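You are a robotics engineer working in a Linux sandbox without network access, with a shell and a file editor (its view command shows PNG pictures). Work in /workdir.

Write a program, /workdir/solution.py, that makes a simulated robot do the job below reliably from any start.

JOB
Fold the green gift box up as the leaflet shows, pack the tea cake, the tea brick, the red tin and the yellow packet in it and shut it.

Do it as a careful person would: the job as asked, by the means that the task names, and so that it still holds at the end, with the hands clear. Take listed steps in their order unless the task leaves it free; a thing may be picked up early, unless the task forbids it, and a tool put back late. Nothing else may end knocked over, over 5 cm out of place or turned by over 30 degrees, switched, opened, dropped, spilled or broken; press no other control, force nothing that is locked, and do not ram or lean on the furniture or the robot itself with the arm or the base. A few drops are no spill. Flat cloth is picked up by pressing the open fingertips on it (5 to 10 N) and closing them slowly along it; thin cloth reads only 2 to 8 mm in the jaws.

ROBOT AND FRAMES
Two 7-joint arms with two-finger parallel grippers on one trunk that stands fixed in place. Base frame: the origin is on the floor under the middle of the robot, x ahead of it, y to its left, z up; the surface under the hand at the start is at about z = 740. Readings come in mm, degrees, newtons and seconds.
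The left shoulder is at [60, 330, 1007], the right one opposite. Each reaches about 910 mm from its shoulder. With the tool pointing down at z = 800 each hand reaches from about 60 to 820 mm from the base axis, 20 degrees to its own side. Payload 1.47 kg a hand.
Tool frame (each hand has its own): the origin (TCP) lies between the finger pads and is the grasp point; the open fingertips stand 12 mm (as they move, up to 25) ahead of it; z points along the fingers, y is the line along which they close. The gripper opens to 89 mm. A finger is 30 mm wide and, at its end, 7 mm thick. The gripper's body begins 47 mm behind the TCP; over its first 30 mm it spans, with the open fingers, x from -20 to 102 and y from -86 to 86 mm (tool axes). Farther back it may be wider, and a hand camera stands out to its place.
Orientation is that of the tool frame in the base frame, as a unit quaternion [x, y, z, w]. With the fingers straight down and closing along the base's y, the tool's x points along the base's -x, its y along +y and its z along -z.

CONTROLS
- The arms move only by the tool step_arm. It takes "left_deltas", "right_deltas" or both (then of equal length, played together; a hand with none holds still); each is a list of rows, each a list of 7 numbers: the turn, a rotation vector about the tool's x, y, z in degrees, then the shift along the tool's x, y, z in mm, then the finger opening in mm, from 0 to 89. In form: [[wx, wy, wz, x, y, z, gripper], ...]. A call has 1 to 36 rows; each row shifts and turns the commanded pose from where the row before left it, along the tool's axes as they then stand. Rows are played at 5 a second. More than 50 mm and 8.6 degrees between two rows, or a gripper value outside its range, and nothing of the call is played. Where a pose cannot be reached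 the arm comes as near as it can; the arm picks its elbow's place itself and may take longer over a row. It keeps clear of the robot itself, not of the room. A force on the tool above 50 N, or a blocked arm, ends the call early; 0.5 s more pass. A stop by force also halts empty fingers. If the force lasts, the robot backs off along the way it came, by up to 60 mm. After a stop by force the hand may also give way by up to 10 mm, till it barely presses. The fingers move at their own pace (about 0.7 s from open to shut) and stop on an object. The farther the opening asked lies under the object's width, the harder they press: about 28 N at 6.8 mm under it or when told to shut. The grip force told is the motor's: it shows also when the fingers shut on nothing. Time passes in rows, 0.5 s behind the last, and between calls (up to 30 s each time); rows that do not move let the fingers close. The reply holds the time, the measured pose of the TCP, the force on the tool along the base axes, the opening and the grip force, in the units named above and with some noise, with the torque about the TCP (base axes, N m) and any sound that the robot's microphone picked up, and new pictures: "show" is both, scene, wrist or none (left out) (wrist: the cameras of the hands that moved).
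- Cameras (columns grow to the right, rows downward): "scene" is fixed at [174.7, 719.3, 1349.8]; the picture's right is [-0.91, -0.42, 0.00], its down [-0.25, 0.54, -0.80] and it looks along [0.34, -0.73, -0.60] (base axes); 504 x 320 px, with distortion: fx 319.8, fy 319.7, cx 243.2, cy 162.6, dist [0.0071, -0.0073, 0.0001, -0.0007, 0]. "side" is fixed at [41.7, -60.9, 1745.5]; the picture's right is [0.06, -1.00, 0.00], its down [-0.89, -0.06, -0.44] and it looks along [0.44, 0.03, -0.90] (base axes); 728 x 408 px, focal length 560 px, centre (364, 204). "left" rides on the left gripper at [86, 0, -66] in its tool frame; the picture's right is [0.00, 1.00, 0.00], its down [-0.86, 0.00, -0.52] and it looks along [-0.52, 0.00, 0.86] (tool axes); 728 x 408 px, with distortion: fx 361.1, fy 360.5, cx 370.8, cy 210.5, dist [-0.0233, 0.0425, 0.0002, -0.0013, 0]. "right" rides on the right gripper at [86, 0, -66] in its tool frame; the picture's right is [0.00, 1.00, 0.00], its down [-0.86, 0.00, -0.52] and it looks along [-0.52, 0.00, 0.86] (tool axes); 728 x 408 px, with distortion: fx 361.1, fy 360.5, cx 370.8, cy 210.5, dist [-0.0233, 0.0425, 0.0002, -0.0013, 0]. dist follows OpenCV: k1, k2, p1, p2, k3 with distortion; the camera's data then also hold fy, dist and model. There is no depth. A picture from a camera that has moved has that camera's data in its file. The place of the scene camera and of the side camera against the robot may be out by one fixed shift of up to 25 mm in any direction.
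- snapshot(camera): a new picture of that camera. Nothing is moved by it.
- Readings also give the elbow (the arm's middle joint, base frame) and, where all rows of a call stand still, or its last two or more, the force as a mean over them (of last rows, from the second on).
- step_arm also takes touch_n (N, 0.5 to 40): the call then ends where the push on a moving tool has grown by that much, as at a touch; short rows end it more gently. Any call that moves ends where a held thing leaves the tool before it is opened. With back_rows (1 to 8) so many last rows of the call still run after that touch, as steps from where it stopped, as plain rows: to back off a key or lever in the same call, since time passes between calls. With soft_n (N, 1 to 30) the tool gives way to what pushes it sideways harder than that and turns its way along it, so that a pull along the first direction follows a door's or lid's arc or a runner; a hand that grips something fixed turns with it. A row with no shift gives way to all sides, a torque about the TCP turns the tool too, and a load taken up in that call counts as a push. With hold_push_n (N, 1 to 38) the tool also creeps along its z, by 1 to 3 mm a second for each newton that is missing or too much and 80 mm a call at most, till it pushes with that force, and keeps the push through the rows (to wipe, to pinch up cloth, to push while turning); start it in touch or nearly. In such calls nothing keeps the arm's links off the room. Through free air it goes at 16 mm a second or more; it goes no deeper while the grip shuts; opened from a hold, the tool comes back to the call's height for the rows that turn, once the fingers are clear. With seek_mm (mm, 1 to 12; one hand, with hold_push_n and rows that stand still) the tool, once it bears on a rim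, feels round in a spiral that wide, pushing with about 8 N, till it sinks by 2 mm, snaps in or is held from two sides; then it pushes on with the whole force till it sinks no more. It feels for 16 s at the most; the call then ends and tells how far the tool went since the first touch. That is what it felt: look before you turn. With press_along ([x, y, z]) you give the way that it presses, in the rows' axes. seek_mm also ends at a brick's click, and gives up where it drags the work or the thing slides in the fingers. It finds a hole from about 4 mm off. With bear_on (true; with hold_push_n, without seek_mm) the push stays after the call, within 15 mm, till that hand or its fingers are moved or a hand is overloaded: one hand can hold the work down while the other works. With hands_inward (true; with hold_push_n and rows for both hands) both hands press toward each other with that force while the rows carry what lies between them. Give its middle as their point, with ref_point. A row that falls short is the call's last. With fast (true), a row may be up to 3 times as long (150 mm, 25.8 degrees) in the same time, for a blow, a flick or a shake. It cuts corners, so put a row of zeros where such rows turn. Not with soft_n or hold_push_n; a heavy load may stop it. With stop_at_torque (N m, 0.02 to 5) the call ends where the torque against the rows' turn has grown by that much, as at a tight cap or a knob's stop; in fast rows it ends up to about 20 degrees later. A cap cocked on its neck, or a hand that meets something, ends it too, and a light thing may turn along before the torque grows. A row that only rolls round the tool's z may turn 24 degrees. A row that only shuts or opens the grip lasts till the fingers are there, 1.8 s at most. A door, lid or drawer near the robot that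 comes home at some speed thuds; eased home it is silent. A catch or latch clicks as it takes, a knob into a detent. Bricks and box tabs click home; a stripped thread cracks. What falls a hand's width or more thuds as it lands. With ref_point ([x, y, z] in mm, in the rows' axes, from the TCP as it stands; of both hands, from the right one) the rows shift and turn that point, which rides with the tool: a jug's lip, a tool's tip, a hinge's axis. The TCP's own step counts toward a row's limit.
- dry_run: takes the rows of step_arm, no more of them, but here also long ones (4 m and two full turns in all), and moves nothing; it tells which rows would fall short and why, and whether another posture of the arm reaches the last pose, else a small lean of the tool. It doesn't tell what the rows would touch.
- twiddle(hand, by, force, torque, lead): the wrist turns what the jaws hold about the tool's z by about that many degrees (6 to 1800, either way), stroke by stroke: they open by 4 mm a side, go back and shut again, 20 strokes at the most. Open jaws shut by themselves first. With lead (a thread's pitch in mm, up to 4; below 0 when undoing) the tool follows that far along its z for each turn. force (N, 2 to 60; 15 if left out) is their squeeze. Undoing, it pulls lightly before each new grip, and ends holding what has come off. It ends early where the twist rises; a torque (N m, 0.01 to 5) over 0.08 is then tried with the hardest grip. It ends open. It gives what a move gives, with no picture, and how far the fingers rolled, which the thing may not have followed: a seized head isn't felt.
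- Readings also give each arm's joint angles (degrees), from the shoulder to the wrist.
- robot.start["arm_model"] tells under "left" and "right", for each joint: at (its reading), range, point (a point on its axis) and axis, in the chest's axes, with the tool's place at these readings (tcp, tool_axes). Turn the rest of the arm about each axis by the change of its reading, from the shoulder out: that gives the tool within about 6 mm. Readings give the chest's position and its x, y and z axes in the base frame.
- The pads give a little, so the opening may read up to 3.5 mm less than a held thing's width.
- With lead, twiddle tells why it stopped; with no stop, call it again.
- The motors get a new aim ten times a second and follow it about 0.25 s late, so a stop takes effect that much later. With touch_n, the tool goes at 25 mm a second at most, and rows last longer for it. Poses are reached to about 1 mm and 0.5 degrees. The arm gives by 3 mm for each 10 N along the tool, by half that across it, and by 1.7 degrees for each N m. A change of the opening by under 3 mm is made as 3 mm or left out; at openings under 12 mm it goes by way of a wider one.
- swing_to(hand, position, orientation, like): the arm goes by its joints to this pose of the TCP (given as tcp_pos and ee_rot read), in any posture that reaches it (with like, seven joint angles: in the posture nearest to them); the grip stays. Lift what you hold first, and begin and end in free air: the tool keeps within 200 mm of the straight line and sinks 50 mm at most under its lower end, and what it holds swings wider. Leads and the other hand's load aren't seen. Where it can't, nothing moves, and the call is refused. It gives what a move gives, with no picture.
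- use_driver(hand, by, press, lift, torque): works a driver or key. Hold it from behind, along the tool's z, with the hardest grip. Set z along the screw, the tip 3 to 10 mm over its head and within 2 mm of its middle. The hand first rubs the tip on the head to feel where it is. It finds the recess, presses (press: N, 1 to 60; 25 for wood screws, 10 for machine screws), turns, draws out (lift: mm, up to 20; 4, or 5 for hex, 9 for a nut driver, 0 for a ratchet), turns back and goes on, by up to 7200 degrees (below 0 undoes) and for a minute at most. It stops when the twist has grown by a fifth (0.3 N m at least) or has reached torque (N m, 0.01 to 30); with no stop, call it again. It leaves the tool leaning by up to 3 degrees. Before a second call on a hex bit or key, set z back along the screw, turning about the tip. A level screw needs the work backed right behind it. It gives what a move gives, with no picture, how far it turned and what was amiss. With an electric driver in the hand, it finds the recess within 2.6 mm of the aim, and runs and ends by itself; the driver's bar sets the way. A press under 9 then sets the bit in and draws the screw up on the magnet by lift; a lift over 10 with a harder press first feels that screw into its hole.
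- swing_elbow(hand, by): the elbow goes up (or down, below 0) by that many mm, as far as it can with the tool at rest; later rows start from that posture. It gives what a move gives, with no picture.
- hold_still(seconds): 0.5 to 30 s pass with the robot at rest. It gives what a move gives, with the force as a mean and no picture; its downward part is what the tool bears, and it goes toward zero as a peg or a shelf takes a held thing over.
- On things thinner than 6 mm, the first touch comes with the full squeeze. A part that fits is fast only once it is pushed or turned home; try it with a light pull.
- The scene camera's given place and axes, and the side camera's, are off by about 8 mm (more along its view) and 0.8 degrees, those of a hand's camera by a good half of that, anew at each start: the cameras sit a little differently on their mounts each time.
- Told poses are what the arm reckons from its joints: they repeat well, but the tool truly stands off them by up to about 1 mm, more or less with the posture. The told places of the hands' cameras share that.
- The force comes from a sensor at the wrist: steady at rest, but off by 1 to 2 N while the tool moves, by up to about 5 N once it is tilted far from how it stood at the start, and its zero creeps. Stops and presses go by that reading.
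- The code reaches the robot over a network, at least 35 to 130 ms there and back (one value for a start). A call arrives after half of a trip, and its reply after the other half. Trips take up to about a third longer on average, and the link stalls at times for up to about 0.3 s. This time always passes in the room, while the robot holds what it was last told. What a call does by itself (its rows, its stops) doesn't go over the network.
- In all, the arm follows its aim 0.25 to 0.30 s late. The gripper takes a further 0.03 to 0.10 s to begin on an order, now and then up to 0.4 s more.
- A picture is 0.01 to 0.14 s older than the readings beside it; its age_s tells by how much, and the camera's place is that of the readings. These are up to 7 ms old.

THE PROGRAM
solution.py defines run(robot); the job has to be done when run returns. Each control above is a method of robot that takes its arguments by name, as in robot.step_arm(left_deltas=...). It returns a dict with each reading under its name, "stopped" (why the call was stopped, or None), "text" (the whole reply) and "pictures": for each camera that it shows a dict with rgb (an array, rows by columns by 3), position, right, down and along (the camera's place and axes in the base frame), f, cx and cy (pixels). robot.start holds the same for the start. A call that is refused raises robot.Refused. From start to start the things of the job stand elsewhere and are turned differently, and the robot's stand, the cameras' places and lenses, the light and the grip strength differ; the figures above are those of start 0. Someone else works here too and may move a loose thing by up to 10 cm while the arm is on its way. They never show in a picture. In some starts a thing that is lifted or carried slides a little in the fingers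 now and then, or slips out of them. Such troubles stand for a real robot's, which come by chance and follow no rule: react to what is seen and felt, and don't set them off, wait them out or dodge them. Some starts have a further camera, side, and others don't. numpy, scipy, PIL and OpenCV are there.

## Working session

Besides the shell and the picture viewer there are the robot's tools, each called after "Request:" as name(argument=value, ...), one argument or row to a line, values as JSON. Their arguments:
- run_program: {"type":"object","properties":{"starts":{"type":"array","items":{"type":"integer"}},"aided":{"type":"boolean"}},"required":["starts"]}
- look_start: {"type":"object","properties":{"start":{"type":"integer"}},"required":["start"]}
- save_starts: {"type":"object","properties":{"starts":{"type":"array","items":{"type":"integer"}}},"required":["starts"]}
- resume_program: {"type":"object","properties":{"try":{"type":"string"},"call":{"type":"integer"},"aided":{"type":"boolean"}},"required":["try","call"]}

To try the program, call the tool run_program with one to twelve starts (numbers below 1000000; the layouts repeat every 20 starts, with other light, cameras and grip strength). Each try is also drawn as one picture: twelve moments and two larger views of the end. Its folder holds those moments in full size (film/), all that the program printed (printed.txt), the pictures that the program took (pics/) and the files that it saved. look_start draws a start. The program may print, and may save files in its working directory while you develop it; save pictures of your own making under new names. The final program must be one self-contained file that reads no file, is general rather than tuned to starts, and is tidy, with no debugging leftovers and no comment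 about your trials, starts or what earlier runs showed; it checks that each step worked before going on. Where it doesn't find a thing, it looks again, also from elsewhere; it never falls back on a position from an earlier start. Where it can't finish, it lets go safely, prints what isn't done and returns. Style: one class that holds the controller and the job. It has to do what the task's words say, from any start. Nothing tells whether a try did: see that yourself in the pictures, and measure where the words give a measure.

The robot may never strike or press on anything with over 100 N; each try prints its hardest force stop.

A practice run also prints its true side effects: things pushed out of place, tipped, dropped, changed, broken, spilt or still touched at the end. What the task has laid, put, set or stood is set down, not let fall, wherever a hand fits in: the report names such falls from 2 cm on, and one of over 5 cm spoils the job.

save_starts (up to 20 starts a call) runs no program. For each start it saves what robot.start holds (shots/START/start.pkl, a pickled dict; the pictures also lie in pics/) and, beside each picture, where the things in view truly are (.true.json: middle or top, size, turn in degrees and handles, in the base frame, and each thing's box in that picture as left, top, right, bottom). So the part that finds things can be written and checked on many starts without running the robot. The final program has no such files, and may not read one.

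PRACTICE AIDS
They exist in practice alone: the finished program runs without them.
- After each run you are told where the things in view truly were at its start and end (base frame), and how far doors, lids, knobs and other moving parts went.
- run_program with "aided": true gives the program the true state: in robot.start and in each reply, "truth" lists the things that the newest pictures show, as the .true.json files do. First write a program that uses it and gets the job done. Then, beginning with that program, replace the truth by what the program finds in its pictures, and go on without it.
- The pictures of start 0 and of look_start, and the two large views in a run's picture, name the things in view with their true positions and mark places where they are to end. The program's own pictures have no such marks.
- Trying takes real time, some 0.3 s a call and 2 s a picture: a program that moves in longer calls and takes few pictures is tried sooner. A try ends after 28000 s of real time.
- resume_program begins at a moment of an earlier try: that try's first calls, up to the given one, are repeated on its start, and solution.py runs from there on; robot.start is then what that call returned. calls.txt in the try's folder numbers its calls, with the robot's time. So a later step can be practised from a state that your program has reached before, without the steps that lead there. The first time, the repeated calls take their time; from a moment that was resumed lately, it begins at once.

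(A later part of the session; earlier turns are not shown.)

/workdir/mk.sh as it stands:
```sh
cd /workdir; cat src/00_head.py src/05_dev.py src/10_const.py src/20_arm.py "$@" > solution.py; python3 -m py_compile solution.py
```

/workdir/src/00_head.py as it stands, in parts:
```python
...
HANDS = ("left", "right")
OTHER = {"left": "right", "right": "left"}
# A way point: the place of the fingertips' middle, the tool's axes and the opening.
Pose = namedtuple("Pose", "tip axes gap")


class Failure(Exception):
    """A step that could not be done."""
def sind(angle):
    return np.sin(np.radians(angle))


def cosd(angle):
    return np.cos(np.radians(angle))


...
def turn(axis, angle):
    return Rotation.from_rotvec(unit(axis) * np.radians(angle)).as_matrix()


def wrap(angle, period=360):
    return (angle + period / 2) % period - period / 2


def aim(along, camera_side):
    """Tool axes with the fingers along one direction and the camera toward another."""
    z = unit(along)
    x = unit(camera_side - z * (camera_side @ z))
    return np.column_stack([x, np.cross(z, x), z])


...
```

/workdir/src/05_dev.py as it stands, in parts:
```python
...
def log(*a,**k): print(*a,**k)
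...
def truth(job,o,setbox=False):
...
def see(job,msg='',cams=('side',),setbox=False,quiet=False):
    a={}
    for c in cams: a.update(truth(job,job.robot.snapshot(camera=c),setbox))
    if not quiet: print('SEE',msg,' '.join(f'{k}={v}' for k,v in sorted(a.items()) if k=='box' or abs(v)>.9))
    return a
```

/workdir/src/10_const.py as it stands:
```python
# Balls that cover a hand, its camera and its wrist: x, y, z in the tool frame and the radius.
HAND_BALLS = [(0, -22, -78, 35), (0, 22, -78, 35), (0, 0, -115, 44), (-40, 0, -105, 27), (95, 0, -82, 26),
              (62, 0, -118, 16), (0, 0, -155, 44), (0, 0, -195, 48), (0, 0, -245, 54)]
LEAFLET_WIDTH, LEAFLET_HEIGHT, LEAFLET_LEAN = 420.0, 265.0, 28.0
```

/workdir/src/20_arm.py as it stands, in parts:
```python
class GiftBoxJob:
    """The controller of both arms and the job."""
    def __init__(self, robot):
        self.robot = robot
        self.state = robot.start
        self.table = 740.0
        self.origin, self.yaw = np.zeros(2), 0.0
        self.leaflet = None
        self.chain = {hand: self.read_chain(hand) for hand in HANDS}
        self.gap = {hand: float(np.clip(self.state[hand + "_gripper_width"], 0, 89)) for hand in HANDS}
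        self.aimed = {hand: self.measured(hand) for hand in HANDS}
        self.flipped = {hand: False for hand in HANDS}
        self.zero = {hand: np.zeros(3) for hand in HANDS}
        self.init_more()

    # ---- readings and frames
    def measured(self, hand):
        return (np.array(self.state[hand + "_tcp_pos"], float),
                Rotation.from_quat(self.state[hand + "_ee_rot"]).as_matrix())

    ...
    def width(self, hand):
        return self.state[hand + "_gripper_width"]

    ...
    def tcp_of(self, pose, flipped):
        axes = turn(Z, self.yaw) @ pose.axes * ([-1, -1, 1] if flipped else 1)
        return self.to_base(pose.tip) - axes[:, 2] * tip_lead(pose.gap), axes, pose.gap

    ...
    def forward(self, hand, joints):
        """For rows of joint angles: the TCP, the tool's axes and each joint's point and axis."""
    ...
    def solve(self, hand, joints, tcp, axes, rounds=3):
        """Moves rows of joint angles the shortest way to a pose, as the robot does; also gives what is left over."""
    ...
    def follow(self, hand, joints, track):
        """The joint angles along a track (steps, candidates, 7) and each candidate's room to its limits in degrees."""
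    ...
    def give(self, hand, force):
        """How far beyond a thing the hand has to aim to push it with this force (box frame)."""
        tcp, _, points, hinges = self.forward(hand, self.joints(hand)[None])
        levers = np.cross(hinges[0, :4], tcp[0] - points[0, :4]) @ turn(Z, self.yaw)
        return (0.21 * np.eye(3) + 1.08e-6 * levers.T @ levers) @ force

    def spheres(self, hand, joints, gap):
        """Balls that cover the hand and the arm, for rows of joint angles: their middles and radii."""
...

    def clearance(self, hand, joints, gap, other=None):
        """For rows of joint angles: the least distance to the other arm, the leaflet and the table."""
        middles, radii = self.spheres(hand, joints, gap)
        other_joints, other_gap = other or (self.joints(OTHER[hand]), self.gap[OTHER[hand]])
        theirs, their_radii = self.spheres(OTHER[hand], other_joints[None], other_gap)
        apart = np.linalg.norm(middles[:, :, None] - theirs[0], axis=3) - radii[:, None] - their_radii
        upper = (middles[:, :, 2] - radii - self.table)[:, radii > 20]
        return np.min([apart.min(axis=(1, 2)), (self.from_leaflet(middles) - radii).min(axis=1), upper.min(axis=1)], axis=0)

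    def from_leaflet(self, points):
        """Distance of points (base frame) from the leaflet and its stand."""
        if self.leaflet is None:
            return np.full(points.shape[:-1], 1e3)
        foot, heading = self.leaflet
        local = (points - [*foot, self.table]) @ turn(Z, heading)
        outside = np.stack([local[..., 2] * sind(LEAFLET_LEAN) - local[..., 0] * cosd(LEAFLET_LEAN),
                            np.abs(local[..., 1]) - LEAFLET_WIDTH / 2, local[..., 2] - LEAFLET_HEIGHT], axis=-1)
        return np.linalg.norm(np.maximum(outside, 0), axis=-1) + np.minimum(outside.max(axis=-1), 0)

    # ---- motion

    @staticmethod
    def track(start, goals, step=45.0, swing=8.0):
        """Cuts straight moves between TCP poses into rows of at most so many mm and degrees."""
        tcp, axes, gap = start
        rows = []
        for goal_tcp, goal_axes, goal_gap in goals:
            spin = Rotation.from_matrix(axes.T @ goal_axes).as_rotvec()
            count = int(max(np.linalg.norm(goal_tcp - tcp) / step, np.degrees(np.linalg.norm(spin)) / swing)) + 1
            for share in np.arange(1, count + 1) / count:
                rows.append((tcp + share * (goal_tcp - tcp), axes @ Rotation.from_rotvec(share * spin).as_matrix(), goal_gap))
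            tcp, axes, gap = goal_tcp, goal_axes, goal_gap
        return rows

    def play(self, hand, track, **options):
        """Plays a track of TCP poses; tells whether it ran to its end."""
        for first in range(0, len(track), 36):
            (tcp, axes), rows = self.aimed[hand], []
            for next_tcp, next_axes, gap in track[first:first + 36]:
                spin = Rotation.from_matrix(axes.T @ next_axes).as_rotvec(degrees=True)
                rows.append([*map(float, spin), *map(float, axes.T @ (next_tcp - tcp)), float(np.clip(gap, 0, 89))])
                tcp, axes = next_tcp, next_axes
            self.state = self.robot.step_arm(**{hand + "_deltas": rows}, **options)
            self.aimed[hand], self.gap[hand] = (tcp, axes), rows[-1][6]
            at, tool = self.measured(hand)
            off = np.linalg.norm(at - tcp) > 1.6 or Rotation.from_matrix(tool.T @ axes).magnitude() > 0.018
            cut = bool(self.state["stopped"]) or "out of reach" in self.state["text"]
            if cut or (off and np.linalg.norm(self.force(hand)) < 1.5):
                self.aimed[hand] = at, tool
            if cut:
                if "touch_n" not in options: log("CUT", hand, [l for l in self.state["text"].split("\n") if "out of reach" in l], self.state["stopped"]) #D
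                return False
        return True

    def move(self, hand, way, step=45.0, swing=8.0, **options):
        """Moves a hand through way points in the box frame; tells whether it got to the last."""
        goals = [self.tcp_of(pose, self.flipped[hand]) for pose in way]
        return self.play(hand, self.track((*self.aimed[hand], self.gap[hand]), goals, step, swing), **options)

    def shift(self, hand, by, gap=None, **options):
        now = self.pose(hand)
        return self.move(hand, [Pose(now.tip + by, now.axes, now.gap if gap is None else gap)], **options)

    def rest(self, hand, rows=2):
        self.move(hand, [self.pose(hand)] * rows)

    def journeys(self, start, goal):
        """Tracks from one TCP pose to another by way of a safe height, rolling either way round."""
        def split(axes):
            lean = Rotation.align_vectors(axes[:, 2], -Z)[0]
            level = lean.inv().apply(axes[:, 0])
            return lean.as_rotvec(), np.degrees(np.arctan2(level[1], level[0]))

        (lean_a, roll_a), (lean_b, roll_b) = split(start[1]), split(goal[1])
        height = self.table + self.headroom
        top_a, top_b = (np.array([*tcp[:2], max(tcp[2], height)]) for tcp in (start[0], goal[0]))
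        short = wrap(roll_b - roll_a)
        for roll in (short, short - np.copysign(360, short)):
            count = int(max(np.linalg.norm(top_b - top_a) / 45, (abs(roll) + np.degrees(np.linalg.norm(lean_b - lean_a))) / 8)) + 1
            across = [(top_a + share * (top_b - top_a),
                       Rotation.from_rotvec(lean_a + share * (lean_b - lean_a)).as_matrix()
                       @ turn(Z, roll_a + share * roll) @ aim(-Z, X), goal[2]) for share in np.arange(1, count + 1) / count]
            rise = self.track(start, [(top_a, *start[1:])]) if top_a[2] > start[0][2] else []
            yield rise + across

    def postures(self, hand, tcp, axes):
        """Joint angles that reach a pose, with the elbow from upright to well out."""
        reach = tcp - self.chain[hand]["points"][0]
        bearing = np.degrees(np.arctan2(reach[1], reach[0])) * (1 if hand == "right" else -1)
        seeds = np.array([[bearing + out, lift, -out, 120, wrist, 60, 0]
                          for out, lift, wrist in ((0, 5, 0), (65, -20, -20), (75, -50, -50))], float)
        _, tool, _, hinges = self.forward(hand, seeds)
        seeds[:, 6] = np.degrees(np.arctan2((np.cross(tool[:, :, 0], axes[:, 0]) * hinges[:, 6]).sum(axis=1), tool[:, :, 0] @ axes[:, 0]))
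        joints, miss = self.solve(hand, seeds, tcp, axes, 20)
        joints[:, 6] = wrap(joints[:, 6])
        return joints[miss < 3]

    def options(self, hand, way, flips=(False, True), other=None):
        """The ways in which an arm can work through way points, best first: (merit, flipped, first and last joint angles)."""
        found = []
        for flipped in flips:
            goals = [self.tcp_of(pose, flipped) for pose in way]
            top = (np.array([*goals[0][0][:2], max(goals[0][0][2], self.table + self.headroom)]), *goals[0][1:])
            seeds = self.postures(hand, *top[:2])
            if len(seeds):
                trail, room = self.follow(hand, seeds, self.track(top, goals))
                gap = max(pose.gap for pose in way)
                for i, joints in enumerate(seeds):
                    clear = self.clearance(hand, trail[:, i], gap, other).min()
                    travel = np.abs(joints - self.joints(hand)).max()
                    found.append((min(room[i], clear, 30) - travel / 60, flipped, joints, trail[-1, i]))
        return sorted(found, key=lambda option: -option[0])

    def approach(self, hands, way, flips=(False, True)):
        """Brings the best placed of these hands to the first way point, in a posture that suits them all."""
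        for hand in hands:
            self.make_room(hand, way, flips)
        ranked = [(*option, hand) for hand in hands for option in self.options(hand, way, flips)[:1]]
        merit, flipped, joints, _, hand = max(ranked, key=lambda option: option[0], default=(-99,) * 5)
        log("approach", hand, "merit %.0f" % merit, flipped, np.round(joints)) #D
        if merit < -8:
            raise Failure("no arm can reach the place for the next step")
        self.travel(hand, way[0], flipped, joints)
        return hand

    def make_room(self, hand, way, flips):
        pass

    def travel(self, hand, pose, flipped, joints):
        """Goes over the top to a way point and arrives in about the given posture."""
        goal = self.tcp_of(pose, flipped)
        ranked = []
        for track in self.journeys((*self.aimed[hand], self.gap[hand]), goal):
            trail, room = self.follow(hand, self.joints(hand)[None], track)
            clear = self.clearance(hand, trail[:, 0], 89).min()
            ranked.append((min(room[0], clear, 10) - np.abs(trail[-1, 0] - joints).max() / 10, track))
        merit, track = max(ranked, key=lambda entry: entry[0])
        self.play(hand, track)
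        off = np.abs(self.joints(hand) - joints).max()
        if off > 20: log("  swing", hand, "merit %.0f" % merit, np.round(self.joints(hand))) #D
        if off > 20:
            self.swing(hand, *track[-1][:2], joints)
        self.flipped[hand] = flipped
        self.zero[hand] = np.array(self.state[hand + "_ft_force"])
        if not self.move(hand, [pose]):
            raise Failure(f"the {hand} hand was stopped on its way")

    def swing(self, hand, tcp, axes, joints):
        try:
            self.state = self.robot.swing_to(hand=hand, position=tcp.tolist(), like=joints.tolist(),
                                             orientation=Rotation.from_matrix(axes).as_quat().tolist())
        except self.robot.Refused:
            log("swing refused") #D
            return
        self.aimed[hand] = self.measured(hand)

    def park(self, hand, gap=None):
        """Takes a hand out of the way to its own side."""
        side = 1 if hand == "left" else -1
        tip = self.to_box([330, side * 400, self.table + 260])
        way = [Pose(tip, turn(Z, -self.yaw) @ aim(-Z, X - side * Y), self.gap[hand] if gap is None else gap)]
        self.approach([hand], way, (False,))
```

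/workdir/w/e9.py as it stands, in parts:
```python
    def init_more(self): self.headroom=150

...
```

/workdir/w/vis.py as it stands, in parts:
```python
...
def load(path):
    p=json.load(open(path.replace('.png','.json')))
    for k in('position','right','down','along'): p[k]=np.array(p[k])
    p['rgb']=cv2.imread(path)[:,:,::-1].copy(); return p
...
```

Request:
run_program(
  starts=[0],
  aided=true,
)

```text
start 0: the program crashed; ended at 16 s after 7 calls; force stops 0; side effects: gift box is still touched; picture: runs/019_start0/film.png
truly, at the start (base frame, mm): green gift box middle [443.0, 84.0, 741.0], turned -177.0 degrees; tea cake middle [552.0, 333.0, 750.0], turned -88.0 degrees; green gift box inside top [444.0, 83.0, 743.0], turned -177.0 degrees; tea brick middle [517.0, -395.0, 749.0], turned 95.0 degrees; red tin middle [378.0, 382.0, 750.0], turned 154.0 degrees; yellow packet middle [354.0, -461.0, 750.0], turned 141.0 degrees; green gift box front wall middle [438.0, 189.0, 741.0], turned to -0.0 degrees (shut 90.0, open 0.0); green gift box wall top middle [437.0, 216.0, 741.0], turned to -0.0 degrees (shut 90.0, open 0.0); green gift box inner wall middle [436.0, 243.0, 741.0], turned to 0.0 degrees (shut 90.0, open 0.0); green gift box right front ear middle [328.0, 186.0, 741.0], turned to -0.0 degrees (shut 90.0, open 0.0); green gift box lid middle [453.0, -121.0, 741.0], turned to 0.0 degrees (shut 90.0, open 0.0); green gift box lid flap middle [458.0, -216.0, 741.0], turned to 0.0 degrees (shut 90.0, open 0.0); green gift box left front ear middle [548.0, 197.0, 741.0], turned to -0.0 degrees (shut 90.0, open 0.0); green gift box right lid wing middle [354.0, -129.0, 741.0], turned to 0.0 degrees (shut 90.0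, open 0.0); green gift box right side middle [333.0, 79.0, 741.0], turned to 0.0 degrees (shut 90.0, open 0.0); green gift box left lid wing middle [554.0, -119.0, 741.0], turned to 0.0 degrees (shut 90.0, open 0.0)
truly, at the end (base frame, mm): green gift box middle [444.0, 84.0, 741.0], turned -177.0 degrees; tea cake middle [552.0, 333.0, 750.0], turned -88.0 degrees; green gift box inside top [444.0, 83.0, 743.0], turned -177.0 degrees; tea brick middle [517.0, -395.0, 749.0], turned 95.0 degrees; red tin middle [378.0, 382.0, 750.0], turned 154.0 degrees; yellow packet middle [354.0, -461.0, 750.0], turned 141.0 degrees; green gift box left side middle [554.0, 90.0, 741.0], turned to 0.1 degrees (shut 90.0, open 0.0); green gift box front wall middle [438.0, 189.0, 741.0], turned to 0.0 degrees (shut 90.0, open 0.0); green gift box back wall middle [449.0, -21.0, 741.0], turned to 0.1 degrees (shut 90.0, open 0.0); green gift box right side middle [334.0, 79.0, 741.0], turned to 0.0 degrees (shut 90.0, open 0.0); green gift box wall top middle [437.0, 216.0, 742.0], turned to -0.0 degrees (shut 90.0, open 0.0); green gift box left back ear middle [558.0, -15.0, 741.0], turned to 0.1 degrees (shut 90.0, open 0.0); green gift box left front ear middle [548.0, 197.0, 742.0], turned to 0.0 degrees (shut 90.0, open 0.0); green gift box inner wall middle [436.0, 243.0, 742.0], turned to -0.0 degrees (shut 90.0, open 0.0); green gift box right back ear middle [339.0, -26.0, 741.0], turned to 0.0 degrees (shut 90.0, open 0.0); green gift box right front ear middle [328.0, 186.0, 742.0], turned to -0.0 degrees (shut 90.0, open 0.0)
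truly, parts that move: green gift box front wall turns from 90 (shut) to 0 (open) degrees: -0 at the start, -0 to -0 on the way, 0 at the end; green gift box wall top turns from 90 (shut) to 0 (open) degrees: -0 at the start, -0 to -0 on the way, -0 at the end; green gift box inner wall turns from 90 (shut) to 0 (open) degrees: 0 at the start, 0 to 0 on the way, -0 at the end; green gift box right front ear turns from 90 (shut) to 0 (open) degrees: -0 at the start, -0 to -0 on the way, -0 at the end; green gift box lid turns from 90 (shut) to 0 (open) degrees: 0 at the start, 0 to 0 on the way, 0 at the end; green gift box lid flap turns from 90 (shut) to 0 (open) degrees: 0 at the start, 0 to 0 on the way, 0 at the end; green gift box left front ear turns from 90 (shut) to 0 (open) degrees: -0 at the start, -0 to -0 on the way, 0 at the end; green gift box right lid wing turns from 90 (shut) to 0 (open) degrees: 0 at the start, 0 to 0 on the way, 0 at the end
approach left merit 28 False [-15. -40.   0. 144.   0.  76. -60.]
pair left -13.993430005955481 -16.917286482186288 0.2540621757507324
CUT right ['right hand out of reach, approached as far as the arm can: row 12 (row 12: the arm would meet the other arm; short by 24.0 mm and 7.0 degrees)'] None
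CUT right ['right hand out of reach, approached as far as the arm can: row 1 (row 1: the arm would meet the other arm; short by 34.0 mm and 4.0 degrees)'] None
Traceback (most recent call last):
  File "solution.py", line 421, in run
    fold(b,[86.5,0,0],X,47.5,'RS',[-15,0,0],(100,120,135))
    ~~~~^^^^^^^^^^^^^^^^^^^^^^^^^^^^^^^^^^^^^^^^^^^^^^^^^^
  File "solution.py", line 393, in fold
    b.travel(h,pose(L+6,20),opt[1],opt[2])
    ~~~~~~~~^^^^^^^^^^^^^^^^^^^^^^^^^^^^^^
  File "solution.py", line 340, in travel
    raise Failure(f"the {hand} hand was stopped on its way")
<run_path>.Failure: the right hand was stopped on its way
```

```bash
cd /workdir && cat w/vis.py | head -40; python3 - <<'EOF'
import json,glob,numpy as np
for s in range(20):
    T={}
    for f in glob.glob(f'shots/{s}/pics/000_*.true.json'):
        for t in json.load(open(f))['things']: T[t['name']]=t
    b=T['green gift box']; c=b.get('middle') or b.get('centre')
    print(s,'box',c[:2],b.get('yaw',b.get('turn')),' '.join(f"{n.split()[-1]}:{(T[n].get('middle') or T[n].get('centre'))[:2]}".replace('.0','').replace(' ','') for n in T if not n.startswith('green') and 'goal' not in n), c[2])
EOF
```

```text
import cv2,numpy as np,pickle,json
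def project(p,P):
    P=np.asarray(P,float); d=P-p['position']
    x=d@p['right']; y=d@p['down']; z=d@p['along']
    zz=np.maximum(z,1e-3)
    x=x/zz; y=y/zz
    if 'dist' in p:
        k1,k2,p1,p2,k3=p['dist']; r=np.minimum(x*x+y*y,4); s=1+k1*r+k2*r*r+k3*r**3
        x,y=x*s+2*p1*x*y+p2*(r+2*x*x),y*s+p1*(r+2*y*y)+2*p2*x*y
    return np.stack([p['cx']+p['f']*x,p['cy']+p.get('fy',p['f'])*y],-1)
def load(path):
    p=json.load(open(path.replace('.png','.json')))
    for k in('position','right','down','along'): p[k]=np.array(p[k])
    p['rgb']=cv2.imread(path)[:,:,::-1].copy(); return p
def rect(p,c,yaw,xr,yr,s,z=743):
    a=np.radians(yaw); ex=np.array([np.cos(a),np.sin(a),0]); ey=np.array([-np.sin(a),np.cos(a),0])
    X,Y=np.meshgrid(np.arange(xr[0],xr[1],1/s),np.arange(yr[0],yr[1],1/s),indexing='ij')
    P=np.array([c[0],c[1],z])+X[...,None]*ex+Y[...,None]*ey
    uv=project(p,P).astype(np.float32)
    return cv2.remap(p['rgb'],uv[...,0],uv[...,1],cv2.INTER_CUBIC)
0 box [443.0, 84.0] -177.0 cake:[552,333] brick:[517,-395] tin:[378,382] packet:[354,-461] 741.0
1 box [548.0, 58.0] 164.0 cake:[720,302] brick:[694,-191] tin:[496,517] packet:[651,-279] 741.0
2 box [430.0, -12.0] -21.0 cake:[576,400] brick:[398,-318] tin:[366,346] packet:[565,-194] 741.0
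3 box [448.0, 26.0] 178.0 cake:[452,403] brick:[576,-296] tin:[374,318] packet:[369,-419] 741.0
4 box [625.0, -6.0] -158.0 cake:[578,425] brick:[617,-397] tin:[583,236] packet:[506,-266] 741.0
5 box [578.0, 105.0] 174.0 cake:[712,323] brick:[568,-280] tin:[539,417] packet:[513,-400] leaflet:[812,-32] 741.0
6 box [349.0, 91.0] -165.0 cake:[471,429] brick:[277,-245] tin:[351,355] packet:[303,-339] 741.0
7 box [527.0, 160.0] 169.0 cake:[485,462] brick:[686,-163] tin:[595,412] packet:[327,-131] 741.0
8 box [556.0, -13.0] -157.0 cake:[576,281] brick:[406,-433] tin:[492,455] packet:[382,-152] 741.0
9 box [487.0, 138.0] 172.0 cake:[585,487] brick:[709,-243] tin:[487,417] packet:[540,-285] 741.0
10 box [506.0, 77.0] 174.0 cake:[635,419] brick:[616,-298] tin:[544,364] packet:[414,-298] 741.0
11 box [640.0, 15.0] -173.0 cake:[526,300] brick:[518,-480] tin:[731,247] packet:[468,-387] 741.0
12 box [528.0, -16.0] -163.0 cake:[430,251] brick:[418,-522] tin:[541,359] packet:[409,-325] 741.0
13 box [368.0, 62.0] 179.0 cake:[443,412] brick:[440,-320] tin:[331,422] packet:[286,-346] 741.0
14 box [482.0, 17.0] 142.0 cake:[356,396] brick:[452,-323] tin:[562,306] packet:[649,-262] 741.0
15 box [567.0, 26.0] -174.0 cake:[688,367] brick:[621,-398] tin:[474,346] packet:[835,-308] 741.0
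16 box [572.0, 29.0] -159.0 cake:[548,357] brick:[498,-319] tin:[685,464] packet:[401,-286] 741.0
17 box [442.0, 172.0] 167.0 cake:[468,459] brick:[418,-205] tin:[286,424] packet:[266,-248] 741.0
18 box [455.0, 59.0] -149.0 cake:[747,229] brick:[559,-300] tin:[619,279] packet:[652,-260] 741.0
19 box [414.0, 21.0] -21.0 cake:[642,427] brick:[333,-417] tin:[335,464] packet:[366,-264] 741.0
```

View /workdir/w/sides.png

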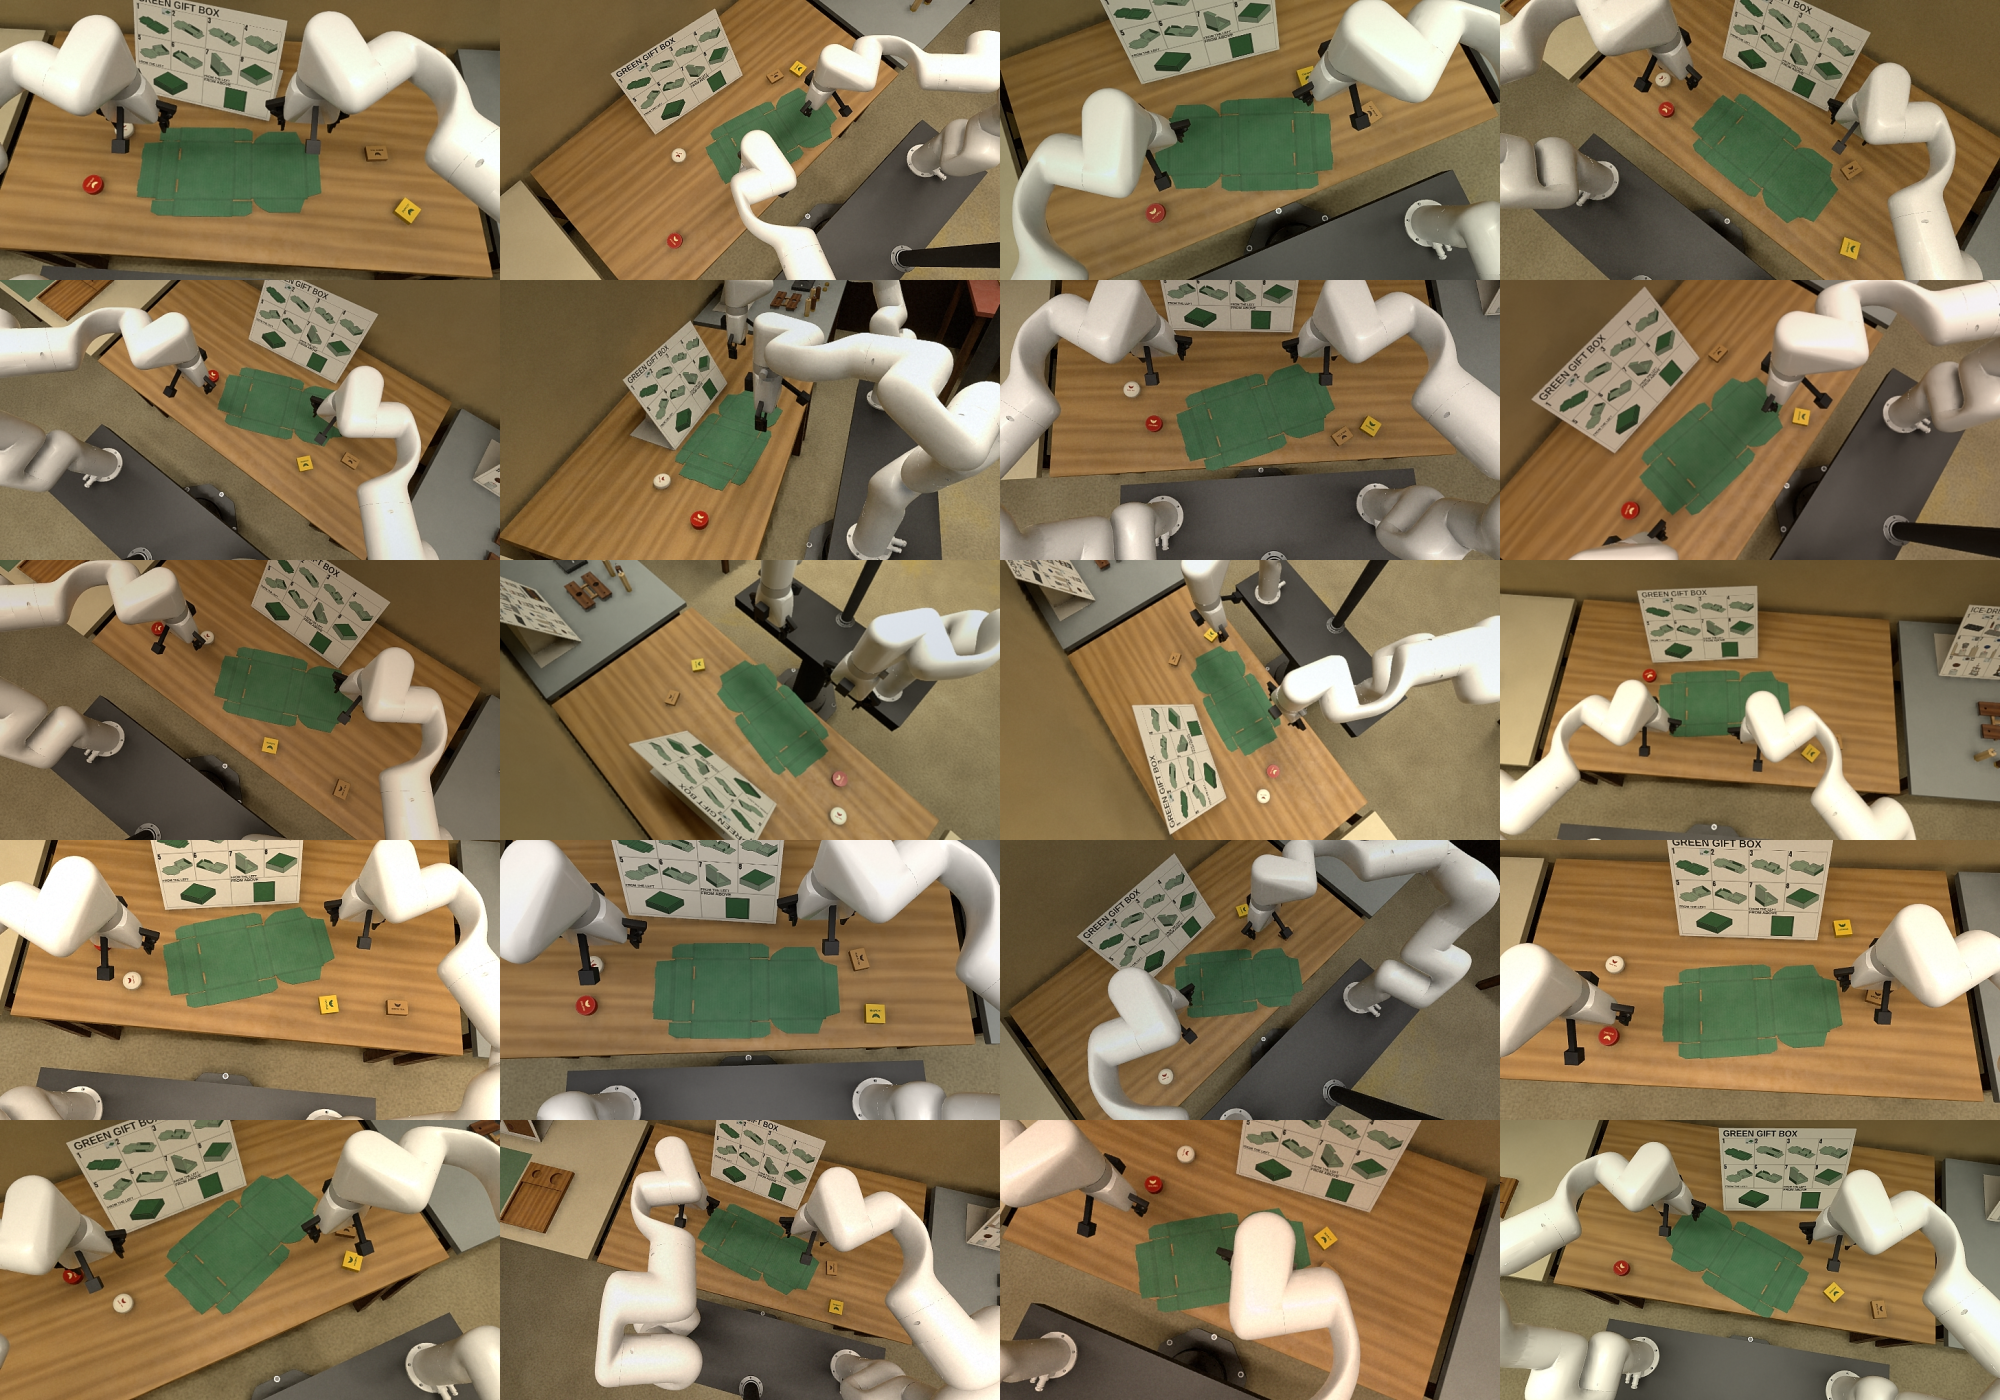

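```bash
cd /workdir && python3 - <<'EOF'
s=open('src/20_arm.py').read()
i=s.index("    def clearance(self")
j=s.index("    def from_leaflet")
s=s[:i]+'''    def clearance(self, hand, joints, gap):
        """For rows of joint angles: the least distance to the leaflet and of the hand's body to the table."""
        middles, radii = self.spheres(hand, joints, gap)
        above = (middles[:, :, 2] - radii - self.table)[:, radii > 20]
        return min((self.from_leaflet(middles) - radii).min(), above.min() + 10)

    def apart(self, hand, joints, gap, other_joints=None, other_gap=None):
        """The least distance between the arms over rows of joint angles; the other arm stays put if none are given."""
        other = OTHER[hand]
        if other_joints is None:
            other_joints, other_gap = self.joints(other)[None], self.gap[other]
        (ours, radii), (theirs, their_radii) = self.spheres(hand, joints, gap), self.spheres(other, other_joints, other_gap)
        return (np.linalg.norm(ours[:, :, None] - theirs[:, None], axis=3) - radii[:, None] - their_radii).min()

'''+s[j:]
i=s.index("    # ---- motion")
s=s[:i]+'''    # ---- motion

    @staticmethod
    def row_count(start, goal, step, swing):
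        angle = np.degrees(Rotation.from_matrix(start[1].T @ goal[1]).magnitude())
        return int(max(np.linalg.norm(goal[0] - start[0]) / step, angle / swing)) + 1

    @staticmethod
    def between(start, goal, count):
        spin = Rotation.from_matrix(start[1].T @ goal[1]).as_rotvec()
        return [(start[0] + share * (goal[0] - start[0]), start[1] @ Rotation.from_rotvec(share * spin).as_matrix(), goal[2])
                for share in np.arange(1, count + 1) / count]

    def track(self, start, goals, step=45.0, swing=8.0):
        """Cuts straight moves between TCP poses into rows of at most so many mm and degrees."""
        return [row for a, b in zip([start, *goals], goals) for row in self.between(a, b, self.row_count(a, b, step, swing))]

    def present(self, hand):
        return (*self.aimed[hand], self.gap[hand])

    def play(self, tracks, **options):
        """Plays equally long tracks of TCP poses for one hand or both; tells whether they ran to their end."""
        for first in range(0, max(map(len, tracks.values())), 36):
            deltas = {}
            for hand, track in tracks.items():
                rows = deltas[hand + "_deltas"] = []
                for tcp, axes, gap in track[first:first + 36]:
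                    last_tcp, last_axes = self.aimed[hand]
                    spin = Rotation.from_matrix(last_axes.T @ axes).as_rotvec(degrees=True)
                    self.aimed[hand], self.gap[hand] = (tcp, axes), float(np.clip(gap, 0, 89))
                    rows.append([*map(float, spin), *map(float, last_axes.T @ (tcp - last_tcp)), self.gap[hand]])
            self.state = self.robot.step_arm(**deltas, **options)
            cut = bool(self.state["stopped"]) or "out of reach" in self.state["text"]
            for hand in tracks:
                (tcp, axes), (at, tool) = self.aimed[hand], self.measured(hand)
                off = np.linalg.norm(at - tcp) > 2.5 or Rotation.from_matrix(tool.T @ axes).magnitude() > 0.025
                if off and not cut and np.linalg.norm(self.force(hand)) < 1.5: log("OFF", hand, at - tcp) #D
                if cut or (off and np.linalg.norm(self.force(hand)) < 1.5):
                    self.aimed[hand] = at, tool
            if cut:
                if "touch_n" not in options: log("CUT", [l[-110:] for l in self.state["text"].split("\\n") if "out of reach" in l], self.state["stopped"]) #D
                return False
        return True

    def move_both(self, ways, step=45.0, swing=8.0, **options):
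        """Moves hands together through their way points in the box frame; tells whether they got to the last."""
        goals = {hand: [self.present(hand)] + [self.tcp_of(pose, self.flipped[hand]) for pose in way] for hand, way in ways.items()}
        counts = np.max([[self.row_count(a, b, step, swing) for a, b in zip(poses, poses[1:])] for poses in goals.values()], axis=0)
        return self.play({hand: [row for a, b, count in zip(poses, poses[1:], counts) for row in self.between(a, b, count)]
                          for hand, poses in goals.items()}, **options)

    def move(self, hand, way, **options):
        return self.move_both({hand: way}, **options)

    def shift(self, hand, by, gap=None, **options):
        now = self.pose(hand)
        return self.move(hand, [Pose(now.tip + by, now.axes, now.gap if gap is None else gap)], **options)

    def rest(self, hand, rows=2):
        self.move(hand, [self.pose(hand)] * rows)

    # ---- getting from place to place

    def raised(self, pose):
        return (np.array([*pose[0][:2], max(pose[0][2], self.table + self.headroom)]), *pose[1:])

    def journeys(self, start, goal):
        """Tracks between two TCP poses that roll either way round."""
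        def split(axes):
            lean = Rotation.align_vectors(axes[:, 2], -Z)[0]
            level = lean.inv().apply(axes[:, 0])
            return lean.as_rotvec(), np.degrees(np.arctan2(level[1], level[0]))

        (lean_a, roll_a), (lean_b, roll_b) = split(start[1]), split(goal[1])
        short = wrap(roll_b - roll_a)
        for roll in (short, short - np.copysign(360, short)):
            count = int(max(np.linalg.norm(goal[0] - start[0]) / 45, (abs(roll) + np.degrees(np.linalg.norm(lean_b - lean_a))) / 8)) + 1
            yield [(start[0] + share * (goal[0] - start[0]),
                    Rotation.from_rotvec(lean_a + share * (lean_b - lean_a)).as_matrix() @ turn(Z, roll_a + share * roll) @ aim(-Z, X),
                    start[2]) for share in np.arange(1, count + 1) / count]

    def postures(self, hand, tcp, axes):
        """Joint angles that reach a pose, with the elbow from upright to well out."""
        reach = tcp - self.chain[hand]["points"][0]
        bearing = np.degrees(np.arctan2(reach[1], reach[0])) * (1 if hand == "right" else -1)
        seeds = np.array([[bearing + out, lift, -out, 120, wrist, 60, 0]
                          for out, lift, wrist in ((0, 5, 0), (65, -20, -20), (75, -50, -50))], float)
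        _, tool, _, hinges = self.forward(hand, seeds)
        seeds[:, 6] = np.degrees(np.arctan2((np.cross(tool[:, :, 0], axes[:, 0]) * hinges[:, 6]).sum(axis=1), tool[:, :, 0] @ axes[:, 0]))
        joints, miss = self.solve(hand, seeds, tcp, axes, 20)
        joints[:, 6] = wrap(joints[:, 6])
        return joints[miss < 3]

    def plans(self, hand, way, flips=(False, True)):
        """The postures in which an arm can work through way points, best first."""
        found, gap = [], max(pose.gap for pose in way)
        for flipped in flips:
            goals = [self.tcp_of(pose, flipped) for pose in way]
            goals.insert(0, self.raised(goals[0]))
            seeds = self.postures(hand, *goals[0][:2])
            if len(seeds):
                trails, room = self.follow(hand, seeds, self.track(goals[0], goals))
                marks = np.cumsum([self.row_count(a, b, 45, 8) for a, b in zip([goals[0], *goals], goals)]) - 1
                for i, joints in enumerate(seeds):
                    merit = min(room[i], self.clearance(hand, trails[:, i], gap), 25) - np.abs(joints - self.joints(hand)).max() / 80
                    found.append(Plan(merit, hand, flipped, way[0], gap, trails[marks, i]))
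        return sorted(found, key=lambda plan: -plan.merit)

    def best_plan(self, ways, hands=HANDS, flips=(False, True)):
        """The best plan for any of these hands and any of these ways, and which way it is for."""
        found = [(plan, index) for index, way in enumerate(ways) for hand in hands for plan in self.plans(hand, way, flips)[:1]]
        plan, index = max(found, key=lambda entry: entry[0].merit, default=(None, 0))
        if plan is None or plan.merit < -6:
            raise Failure("no arm reaches the place for the next step")
        log("plan", plan.hand, "%.0f" % plan.merit, plan.flipped, index) #D
        return plan, index

    def best_pair(self, first_ways, second_way):
        """The best plans for one hand to take any of the first ways while the other takes the second."""
        found = []
        for hand in HANDS:
            seconds = self.plans(OTHER[hand], second_way)[:4]
            for way in first_ways:
                for first, second in product(self.plans(hand, way)[:4], seconds):
                    trail = first.trail if len(way) > 1 else first.trail[-1:]
                    apart = self.apart(hand, trail, first.gap, second.trail, second.gap)
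                    found.append((min(first.merit, second.merit, apart - 5) + (first.merit + second.merit + min(apart, 80)) / 20, first, second))
        merit, first, second = max(found, key=lambda entry: entry[0], default=(-99, None, None))
        log("pair %.0f" % merit, first and (first.hand, round(first.merit), round(second.merit))) #D
        if merit < -6:
            raise Failure("the arms don't reach the places for the next step together")
        return first, second

    def approach(self, way, hands=HANDS, flips=(False, True)):
        """Brings the best placed of these hands to the first way point, in a posture that suits them all."""
        return self.travel(self.best_plan([way], hands, flips)[0])

    def travel(self, plan, alone=True):
        """Goes over the top to where a plan begins; a hand that works alone sends the other out of its way."""
        hand = plan.hand
        top = self.raised(self.tcp_of(plan.start, plan.flipped))
        rise = self.track(self.present(hand), [self.raised(self.present(hand))])
        ranked = []
        for across in self.journeys(rise[-1], top):
            trails, room = self.follow(hand, self.joints(hand)[None], rise + across)
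            merit = min(room[0], self.clearance(hand, trails[:, 0], plan.gap), 10) - np.abs(trails[-1, 0] - plan.trail[0]).max() / 4
            ranked.append((merit, rise + across, trails[:, 0]))
        merit, track, trail = max(ranked, key=lambda entry: entry[0])
        if alone and self.apart(hand, np.vstack([trail, plan.trail]), max(plan.gap, self.gap[hand])) < 25:
            self.park(OTHER[hand], plan)
        if merit > 2 and self.apart(hand, trail, self.gap[hand]) > 10:
            self.play({hand: track})
        else:
            stage = self.staging_place(hand), *top[1:]
            self.park(hand)
            back, _ = self.follow(hand, plan.trail[:1], self.track(top, [stage]))
            self.swing(hand, *stage[:2], back[-1, 0])
            self.play({hand: self.track(self.present(hand), [(*top[:2], self.gap[hand])])})
        self.flipped[hand] = plan.flipped
        self.zero[hand] = np.array(self.state[hand + "_ft_force"])
        if not self.move(hand, [plan.start]):
            raise Failure(f"the {hand} hand was stopped on its way")
        return hand

    def swing(self, hand, tcp, axes, joints):
        try:
            self.state = self.robot.swing_to(hand=hand, position=tcp.tolist(), like=joints.tolist(),
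                                             orientation=Rotation.from_matrix(axes).as_quat().tolist())
        except self.robot.Refused as refusal:
            log("swing refused", str(refusal)[:150]) #D
            self.play({hand: self.track(self.present(hand), [(tcp, axes, self.gap[hand])])})
        self.aimed[hand] = self.measured(hand)

    def staging_place(self, hand):
        return np.array([410, 400 if hand == "left" else -400, self.table + self.headroom + 60])

    def park(self, hand, plan=None):
        """Takes a hand out of the way to its own side, farther out if the other hand's plan needs it."""
        start = self.present(hand)
        for outward in (0, 100, 200):
            place = self.staging_place(hand) + outward * np.array([-0.4, 1 if hand == "left" else -1, 0])
            track = self.track(start, [self.raised(start), (place, *start[1:])])
            trails, _ = self.follow(hand, self.joints(hand)[None], track)
            if plan is None or self.apart(hand, trails[-1], start[2], plan.trail, plan.gap) > 30:
                break
        self.play({hand: track})
'''
s=s.replace("        self.init_more()\n","        self.headroom = 150.0\n")
open('src/20_arm.py','w').write(s)
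s=open('src/00_head.py').read()
s=s.replace('''Pose = namedtuple("Pose", "tip axes gap")
''','''Pose = namedtuple("Pose", "tip axes gap")
# How an arm can work through way points: the first of them, their widest opening and the joint angles above and at them.
Plan = namedtuple("Plan", "merit hand flipped start gap trail")
''')
open('src/00_head.py','w').write(s)
EOF
cat > w/e11.py <<'EOF'

    def rep(self, m, hands, names):
        a = see(self, quiet=True)
        print(m, *[f"{h[0]} {self.pose(h, False).tip} F{self.force(h)} g{self.width(h)}" for h in hands], *[f"{n}={self.ang.get(n)}" for n in names], a.get('box'))

    def squeeze_up(self, crease, length, y, names):
        gap = length + 8
        def pose(side, point, lean):
            e = side * X
            return Pose(point - (cosd(lean) * e + sind(lean) * Z) * gap / 2, aim(sind(lean) * e - cosd(lean) * Z, Y), gap)
        def edge(side, angle):
            return np.array([side * (crease + length * cosd(angle) + 0.7 * sind(angle)), y, 1.5 + length * sind(angle) - 0.7 * cosd(angle)])
        flat = -np.degrees(3.6 / gap)
        arc = ((0, flat, 11, 2), (7, flat + 6.5, 14, 0), (15, 0, 15, 0), (25, -5, 12, 1), (35, -9, 10, 1), (45, -13, 8, 1), (55, -16, 7, 1), (62, -18, 6, 1))
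        def outline(side):
            return [pose(side, edge(side, 0) + 20 * side * X + 50 * Z, flat)] + [pose(side, edge(side, a), lean) for a, lean, _, _ in arc]
        first, second = self.best_pair([outline(1)], outline(-1))
        sides = {first.hand: 1, second.hand: -1}
        self.travel(first); self.travel(second, False)
        self.move_both({h: [pose(s, edge(s, 0) + 7 * s * X + 4 * Z, flat)] * 2 + [pose(s, edge(s, 0) + 7 * s * X - 0.8 * Z, flat)] for h, s in sides.items()})
        self.rep('down', sides, names)
        def loaded(h, s, a, lean, push, down):
            force = -push * s * X - down * Z
            return pose(s, edge(s, a) + self.give(h, force) + 0.1 * force * X, lean)
        for part in (arc[:1], arc[1:2], arc[2:4], arc[4:]):
            self.move_both({h: [loaded(h, s, *p) for p in part] for h, s in sides.items()}, step=4, swing=4)
            self.rep(part[-1][0], sides, names)
        self.move_both({h: [pose(s, edge(s, 35), -10), pose(s, edge(s, 35) + 14 * s * X, -5), pose(s, edge(s, 35) + 20 * s * X + 50 * Z, -5)] for h, s in sides.items()}, step=8)
        self.rep('rel', sides, names)

def pinch(b,c,e,L,name,over):
    c=np.array(c,float); cam=np.cross(e,Z)
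    see(b,setbox=True,quiet=True); al=b.ang[name]
    def P(x,z,th,g): return Pose(c+x*e+z*Z,aim(-cosd(th)*Z-sind(th)*-e,cam),g)
    g=L*cosd(al)+16; d=L*sind(al)-9; r=L-d-1.5
    h=b.approach([P(g/2-8,70,0,g),P(g/2-8,9,0,g),P(0,r,0,0),P(r*cosd(130),r*sind(130),40,0)])
    b.move(h,[P(g/2-8,9,0,g)])
    way=[]
    for a in np.linspace(al,90,7):
        g=max(d/np.tan(np.radians(a))+3/sind(a),0) if a<89 else 0
        way.append(P(L*cosd(a)+1.5-g/2,L*sind(a)-d,0,g))
    b.move(h,way+[way[-1]]*2); b.rep('pinch',[h],[name])
    for o in over:
        b.move(h,[P(r*cosd(a),1.5+r*sind(a),a-90,0) for a in np.linspace(90,o,5)],swing=5); b.rep(o,[h],[name])
        back=o-28
        b.move(h,[P(r*cosd(a),1.5+r*sind(a),a-90,0) for a in np.linspace(o,back,5)],swing=5)
        b.move(h,[P(r*cosd(back),1.5+r*sind(back),back-90,25)]*3); b.rep('open',[h],[name])
        b.move(h,[P(0,1.5+r,0,25),P(0,1.5+r,0,0),P(0,1.5+r,0,0)][:1 if o==over[-1] else 3])
    b.move(h,[P(0,80,0,25)])
def run(robot):
    b=GiftBoxJob(robot); truth(b,robot.start,True)
    b.squeeze_up(86.5,47.5,0,('RS','LS'))
    pinch(b,[86.5,0,0],X,47.5,'RS',(100,110,))
    pinch(b,[-86.5,0,0],-X,47.5,'LS',(115,))
EOF
sh mk.sh w/e11.py
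```

```text
(no output)
```

Request:
run_program(
  starts=[0],
  aided=true,
)

```text
start 0: the program ran to its end; ended at 75 s after 52 calls; force stops 0; side effects: none; picture: runs/020_start0/film.png
truly, at the start (base frame, mm): green gift box middle [443.0, 84.0, 741.0], turned -177.0 degrees; tea cake middle [552.0, 333.0, 750.0], turned -88.0 degrees; green gift box inside top [444.0, 83.0, 743.0], turned -177.0 degrees; tea brick middle [517.0, -395.0, 749.0], turned 95.0 degrees; red tin middle [378.0, 382.0, 750.0], turned 154.0 degrees; yellow packet middle [354.0, -461.0, 750.0], turned 141.0 degrees; green gift box front wall middle [438.0, 189.0, 741.0], turned to -0.0 degrees (shut 90.0, open 0.0); green gift box wall top middle [437.0, 216.0, 741.0], turned to -0.0 degrees (shut 90.0, open 0.0); green gift box inner wall middle [436.0, 243.0, 741.0], turned to 0.0 degrees (shut 90.0, open 0.0); green gift box right front ear middle [328.0, 186.0, 741.0], turned to -0.0 degrees (shut 90.0, open 0.0); green gift box lid middle [453.0, -121.0, 741.0], turned to 0.0 degrees (shut 90.0, open 0.0); green gift box lid flap middle [458.0, -216.0, 741.0], turned to 0.0 degrees (shut 90.0, open 0.0); green gift box left front ear middle [548.0, 197.0, 741.0], turned to -0.0 degrees (shut 90.0, open 0.0); green gift box right lid wing middle [354.0, -129.0, 741.0], turned to 0.0 degrees (shut 90.0, open 0.0); green gift box right side middle [333.0, 79.0, 741.0], turned to 0.0 degrees (shut 90.0, open 0.0); green gift box left lid wing middle [554.0, -119.0, 741.0], turned to 0.0 degrees (shut 90.0, open 0.0)
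truly, at the end (base frame, mm): green gift box middle [417.0, 83.0, 742.0], turned -178.0 degrees; tea cake middle [552.0, 333.0, 750.0], turned -88.0 degrees; green gift box inside top [417.0, 81.0, 743.0], turned -178.0 degrees; red tin middle [378.0, 382.0, 750.0], turned 154.0 degrees; yellow packet middle [354.0, -461.0, 750.0], turned 141.0 degrees; green gift box left side middle [525.0, 87.0, 751.0], turned to 24.4 degrees (shut 90.0, open 0.0); green gift box left back ear middle [528.0, -18.0, 751.0], turned to -0.1 degrees (shut 90.0, open 0.0); green gift box left front ear middle [520.0, 194.0, 751.0], turned to -0.1 degrees (shut 90.0, open 0.0); green gift box front wall middle [413.0, 188.0, 742.0], turned to 0.3 degrees (shut 90.0, open 0.0); green gift box back wall middle [420.0, -22.0, 742.0], turned to -0.1 degrees (shut 90.0, open 0.0); gift box leaflet middle [744.0, 98.0, 873.0], turned -102.0 degrees; green gift box wall top middle [412.0, 215.0, 742.0], turned to -0.0 degrees (shut 90.0, open 0.0); green gift box inner wall middle [411.0, 242.0, 742.0], turned to -0.0 degrees (shut 90.0, open 0.0); green gift box left lid wing middle [524.0, -121.0, 742.0], turned to 0.0 degrees (shut 90.0, open 0.0); green gift box right side middle [307.0, 79.0, 747.0], turned to 13.2 degrees (shut 90.0, open 0.0); green gift box lid middle [424.0, -122.0, 742.0], turned to 0.1 degrees (shut 90.0, open 0.0)
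truly, parts that move: green gift box front wall turns from 90 (shut) to 0 (open) degrees: -0 at the start, -0 to 0.6 on the way, 0.3 at the end; green gift box wall top turns from 90 (shut) to 0 (open) degrees: -0 at the start, -0 to -0 on the way, -0 at the end; green gift box inner wall turns from 90 (shut) to 0 (open) degrees: 0 at the start, 0 to 0 on the way, -0 at the end; green gift box right front ear turns from 90 (shut) to 0 (open) degrees: -0 at the start, -0 to -0 on the way, 0 at the end; green gift box lid turns from 90 (shut) to 0 (open) degrees: 0 at the start, 0 to 0.1 on the way, 0.1 at the end; green gift box lid flap turns from 90 (shut) to 0 (open) degrees: 0 at the start, 0 to 0 on the way, 0 at the end; green gift box left front ear turns from 90 (shut) to 0 (open) degrees: -0 at the start, -0.1 to -0 on the way, -0.1 at the end; green gift box right lid wing turns from 90 (shut) to 0 (open) degrees: 0 at the start, 0 to 0.1 on the way, 0.1 at the end
pair 3 ('left', 24, 24)
OFF right [-3.1  0.6 -1.4]
down l [113.6  -0.2   2.5] F[ 0.  -1.1  2.9] g56.0 r [-113.    -0.5    2.9] F[ 0.2 -0.2  0.1] g56.0 RS=0.0 LS=0.0 (443.0, 84.0, 741.0, -177.0, 0)
0 l [104.4  -0.8   2.1] F[7.8 0.4 1.3] g57.6 r [-103.6   -1.8    1.3] F[-8.6 -0.5  0.2] g57.6 RS=-0.0 LS=-0.0 (443.0, 85.0, 742.0, -177.0, 0)
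7 l [104.3  -0.4   5.3] F[12.4 -0.2  0.1] g56.8 r [-103.5   -1.8    5. ] F[-12.7  -0.7  -0.2] g56.8 RS=7.8 LS=8.2 (443.0, 84.0, 742.0, -177.0, 0)
CUT [] stopped in row 3 (right hand): the held thing left the tool; the commanded pose is now the measured one
25 l [106.   -1.3  10.4] F[3.1 0.2 0.1] g55.6 r [-104.3   -0.2   11.7] F[-3.2 -0.9 -0.6] g55.2 RS=6.1 LS=5.0 (442.0, 84.0, 748.0, -178.0, 1)
62 l [77.5 -0.3 52.9] F[ 0.   0.  -0.5] g55.6 r [-77.3  -1.6  49.3] F[-0.1 -0.7 -0.3] g55.6 RS=13.2 LS=12.2 (446.0, 84.0, 742.0, -178.0, 0)
rel l [116.2  -0.1  81.6] F[-0.3  0.1  0. ] g55.6 r [-117.3   -0.5   80.7] F[ 0.5 -0.5 -0.3] g55.6 RS=13.2 LS=12.2 (446.0, 84.0, 742.0, -178.0, 0)
plan left 25 True 0
OFF left [2.4 0.6 0.6]
pinch l [87.9  0.3 46.4] F[0.2 0.3 0. ] g0.0 RS=13.2 (448.0, 84.0, 742.0, -178.0, 0)
100 l [78.8  0.6 45.4] F[0.  0.  0.3] g0.0 RS=13.2 (448.0, 84.0, 742.0, -178.0, 0)
open l [100.6   0.3  43.8] F[-0.1  0.5  0. ] g24.8 RS=13.2 (448.0, 84.0, 742.0, -178.0, 0)
110 l [70.9  0.3 43.2] F[0.  0.2 0.7] g0.0 RS=13.2 (448.0, 84.0, 742.0, -178.0, 0)
open l [93.5  0.6 45. ] F[0.  0.2 0.3] g24.8 RS=13.2 (448.0, 84.0, 742.0, -178.0, 0)
plan right 24 True 0
pinch r [-86.9  -1.4  45.5] F[ 0.1 -0.2  0.3] g7.2 LS=25.3 (413.0, 83.0, 753.0, -177.0, 7)
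115 r [-65.8  -1.5  41.7] F[-0.6 -0.2  1.2] g7.6 LS=53.7 (403.0, 83.0, 745.0, -178.0, 2)
open r [-87.7  -1.7  45.6] F[-0.2 -0.3  0.5] g24.8 LS=24.4 (417.0, 83.0, 742.0, -178.0, 0)
```

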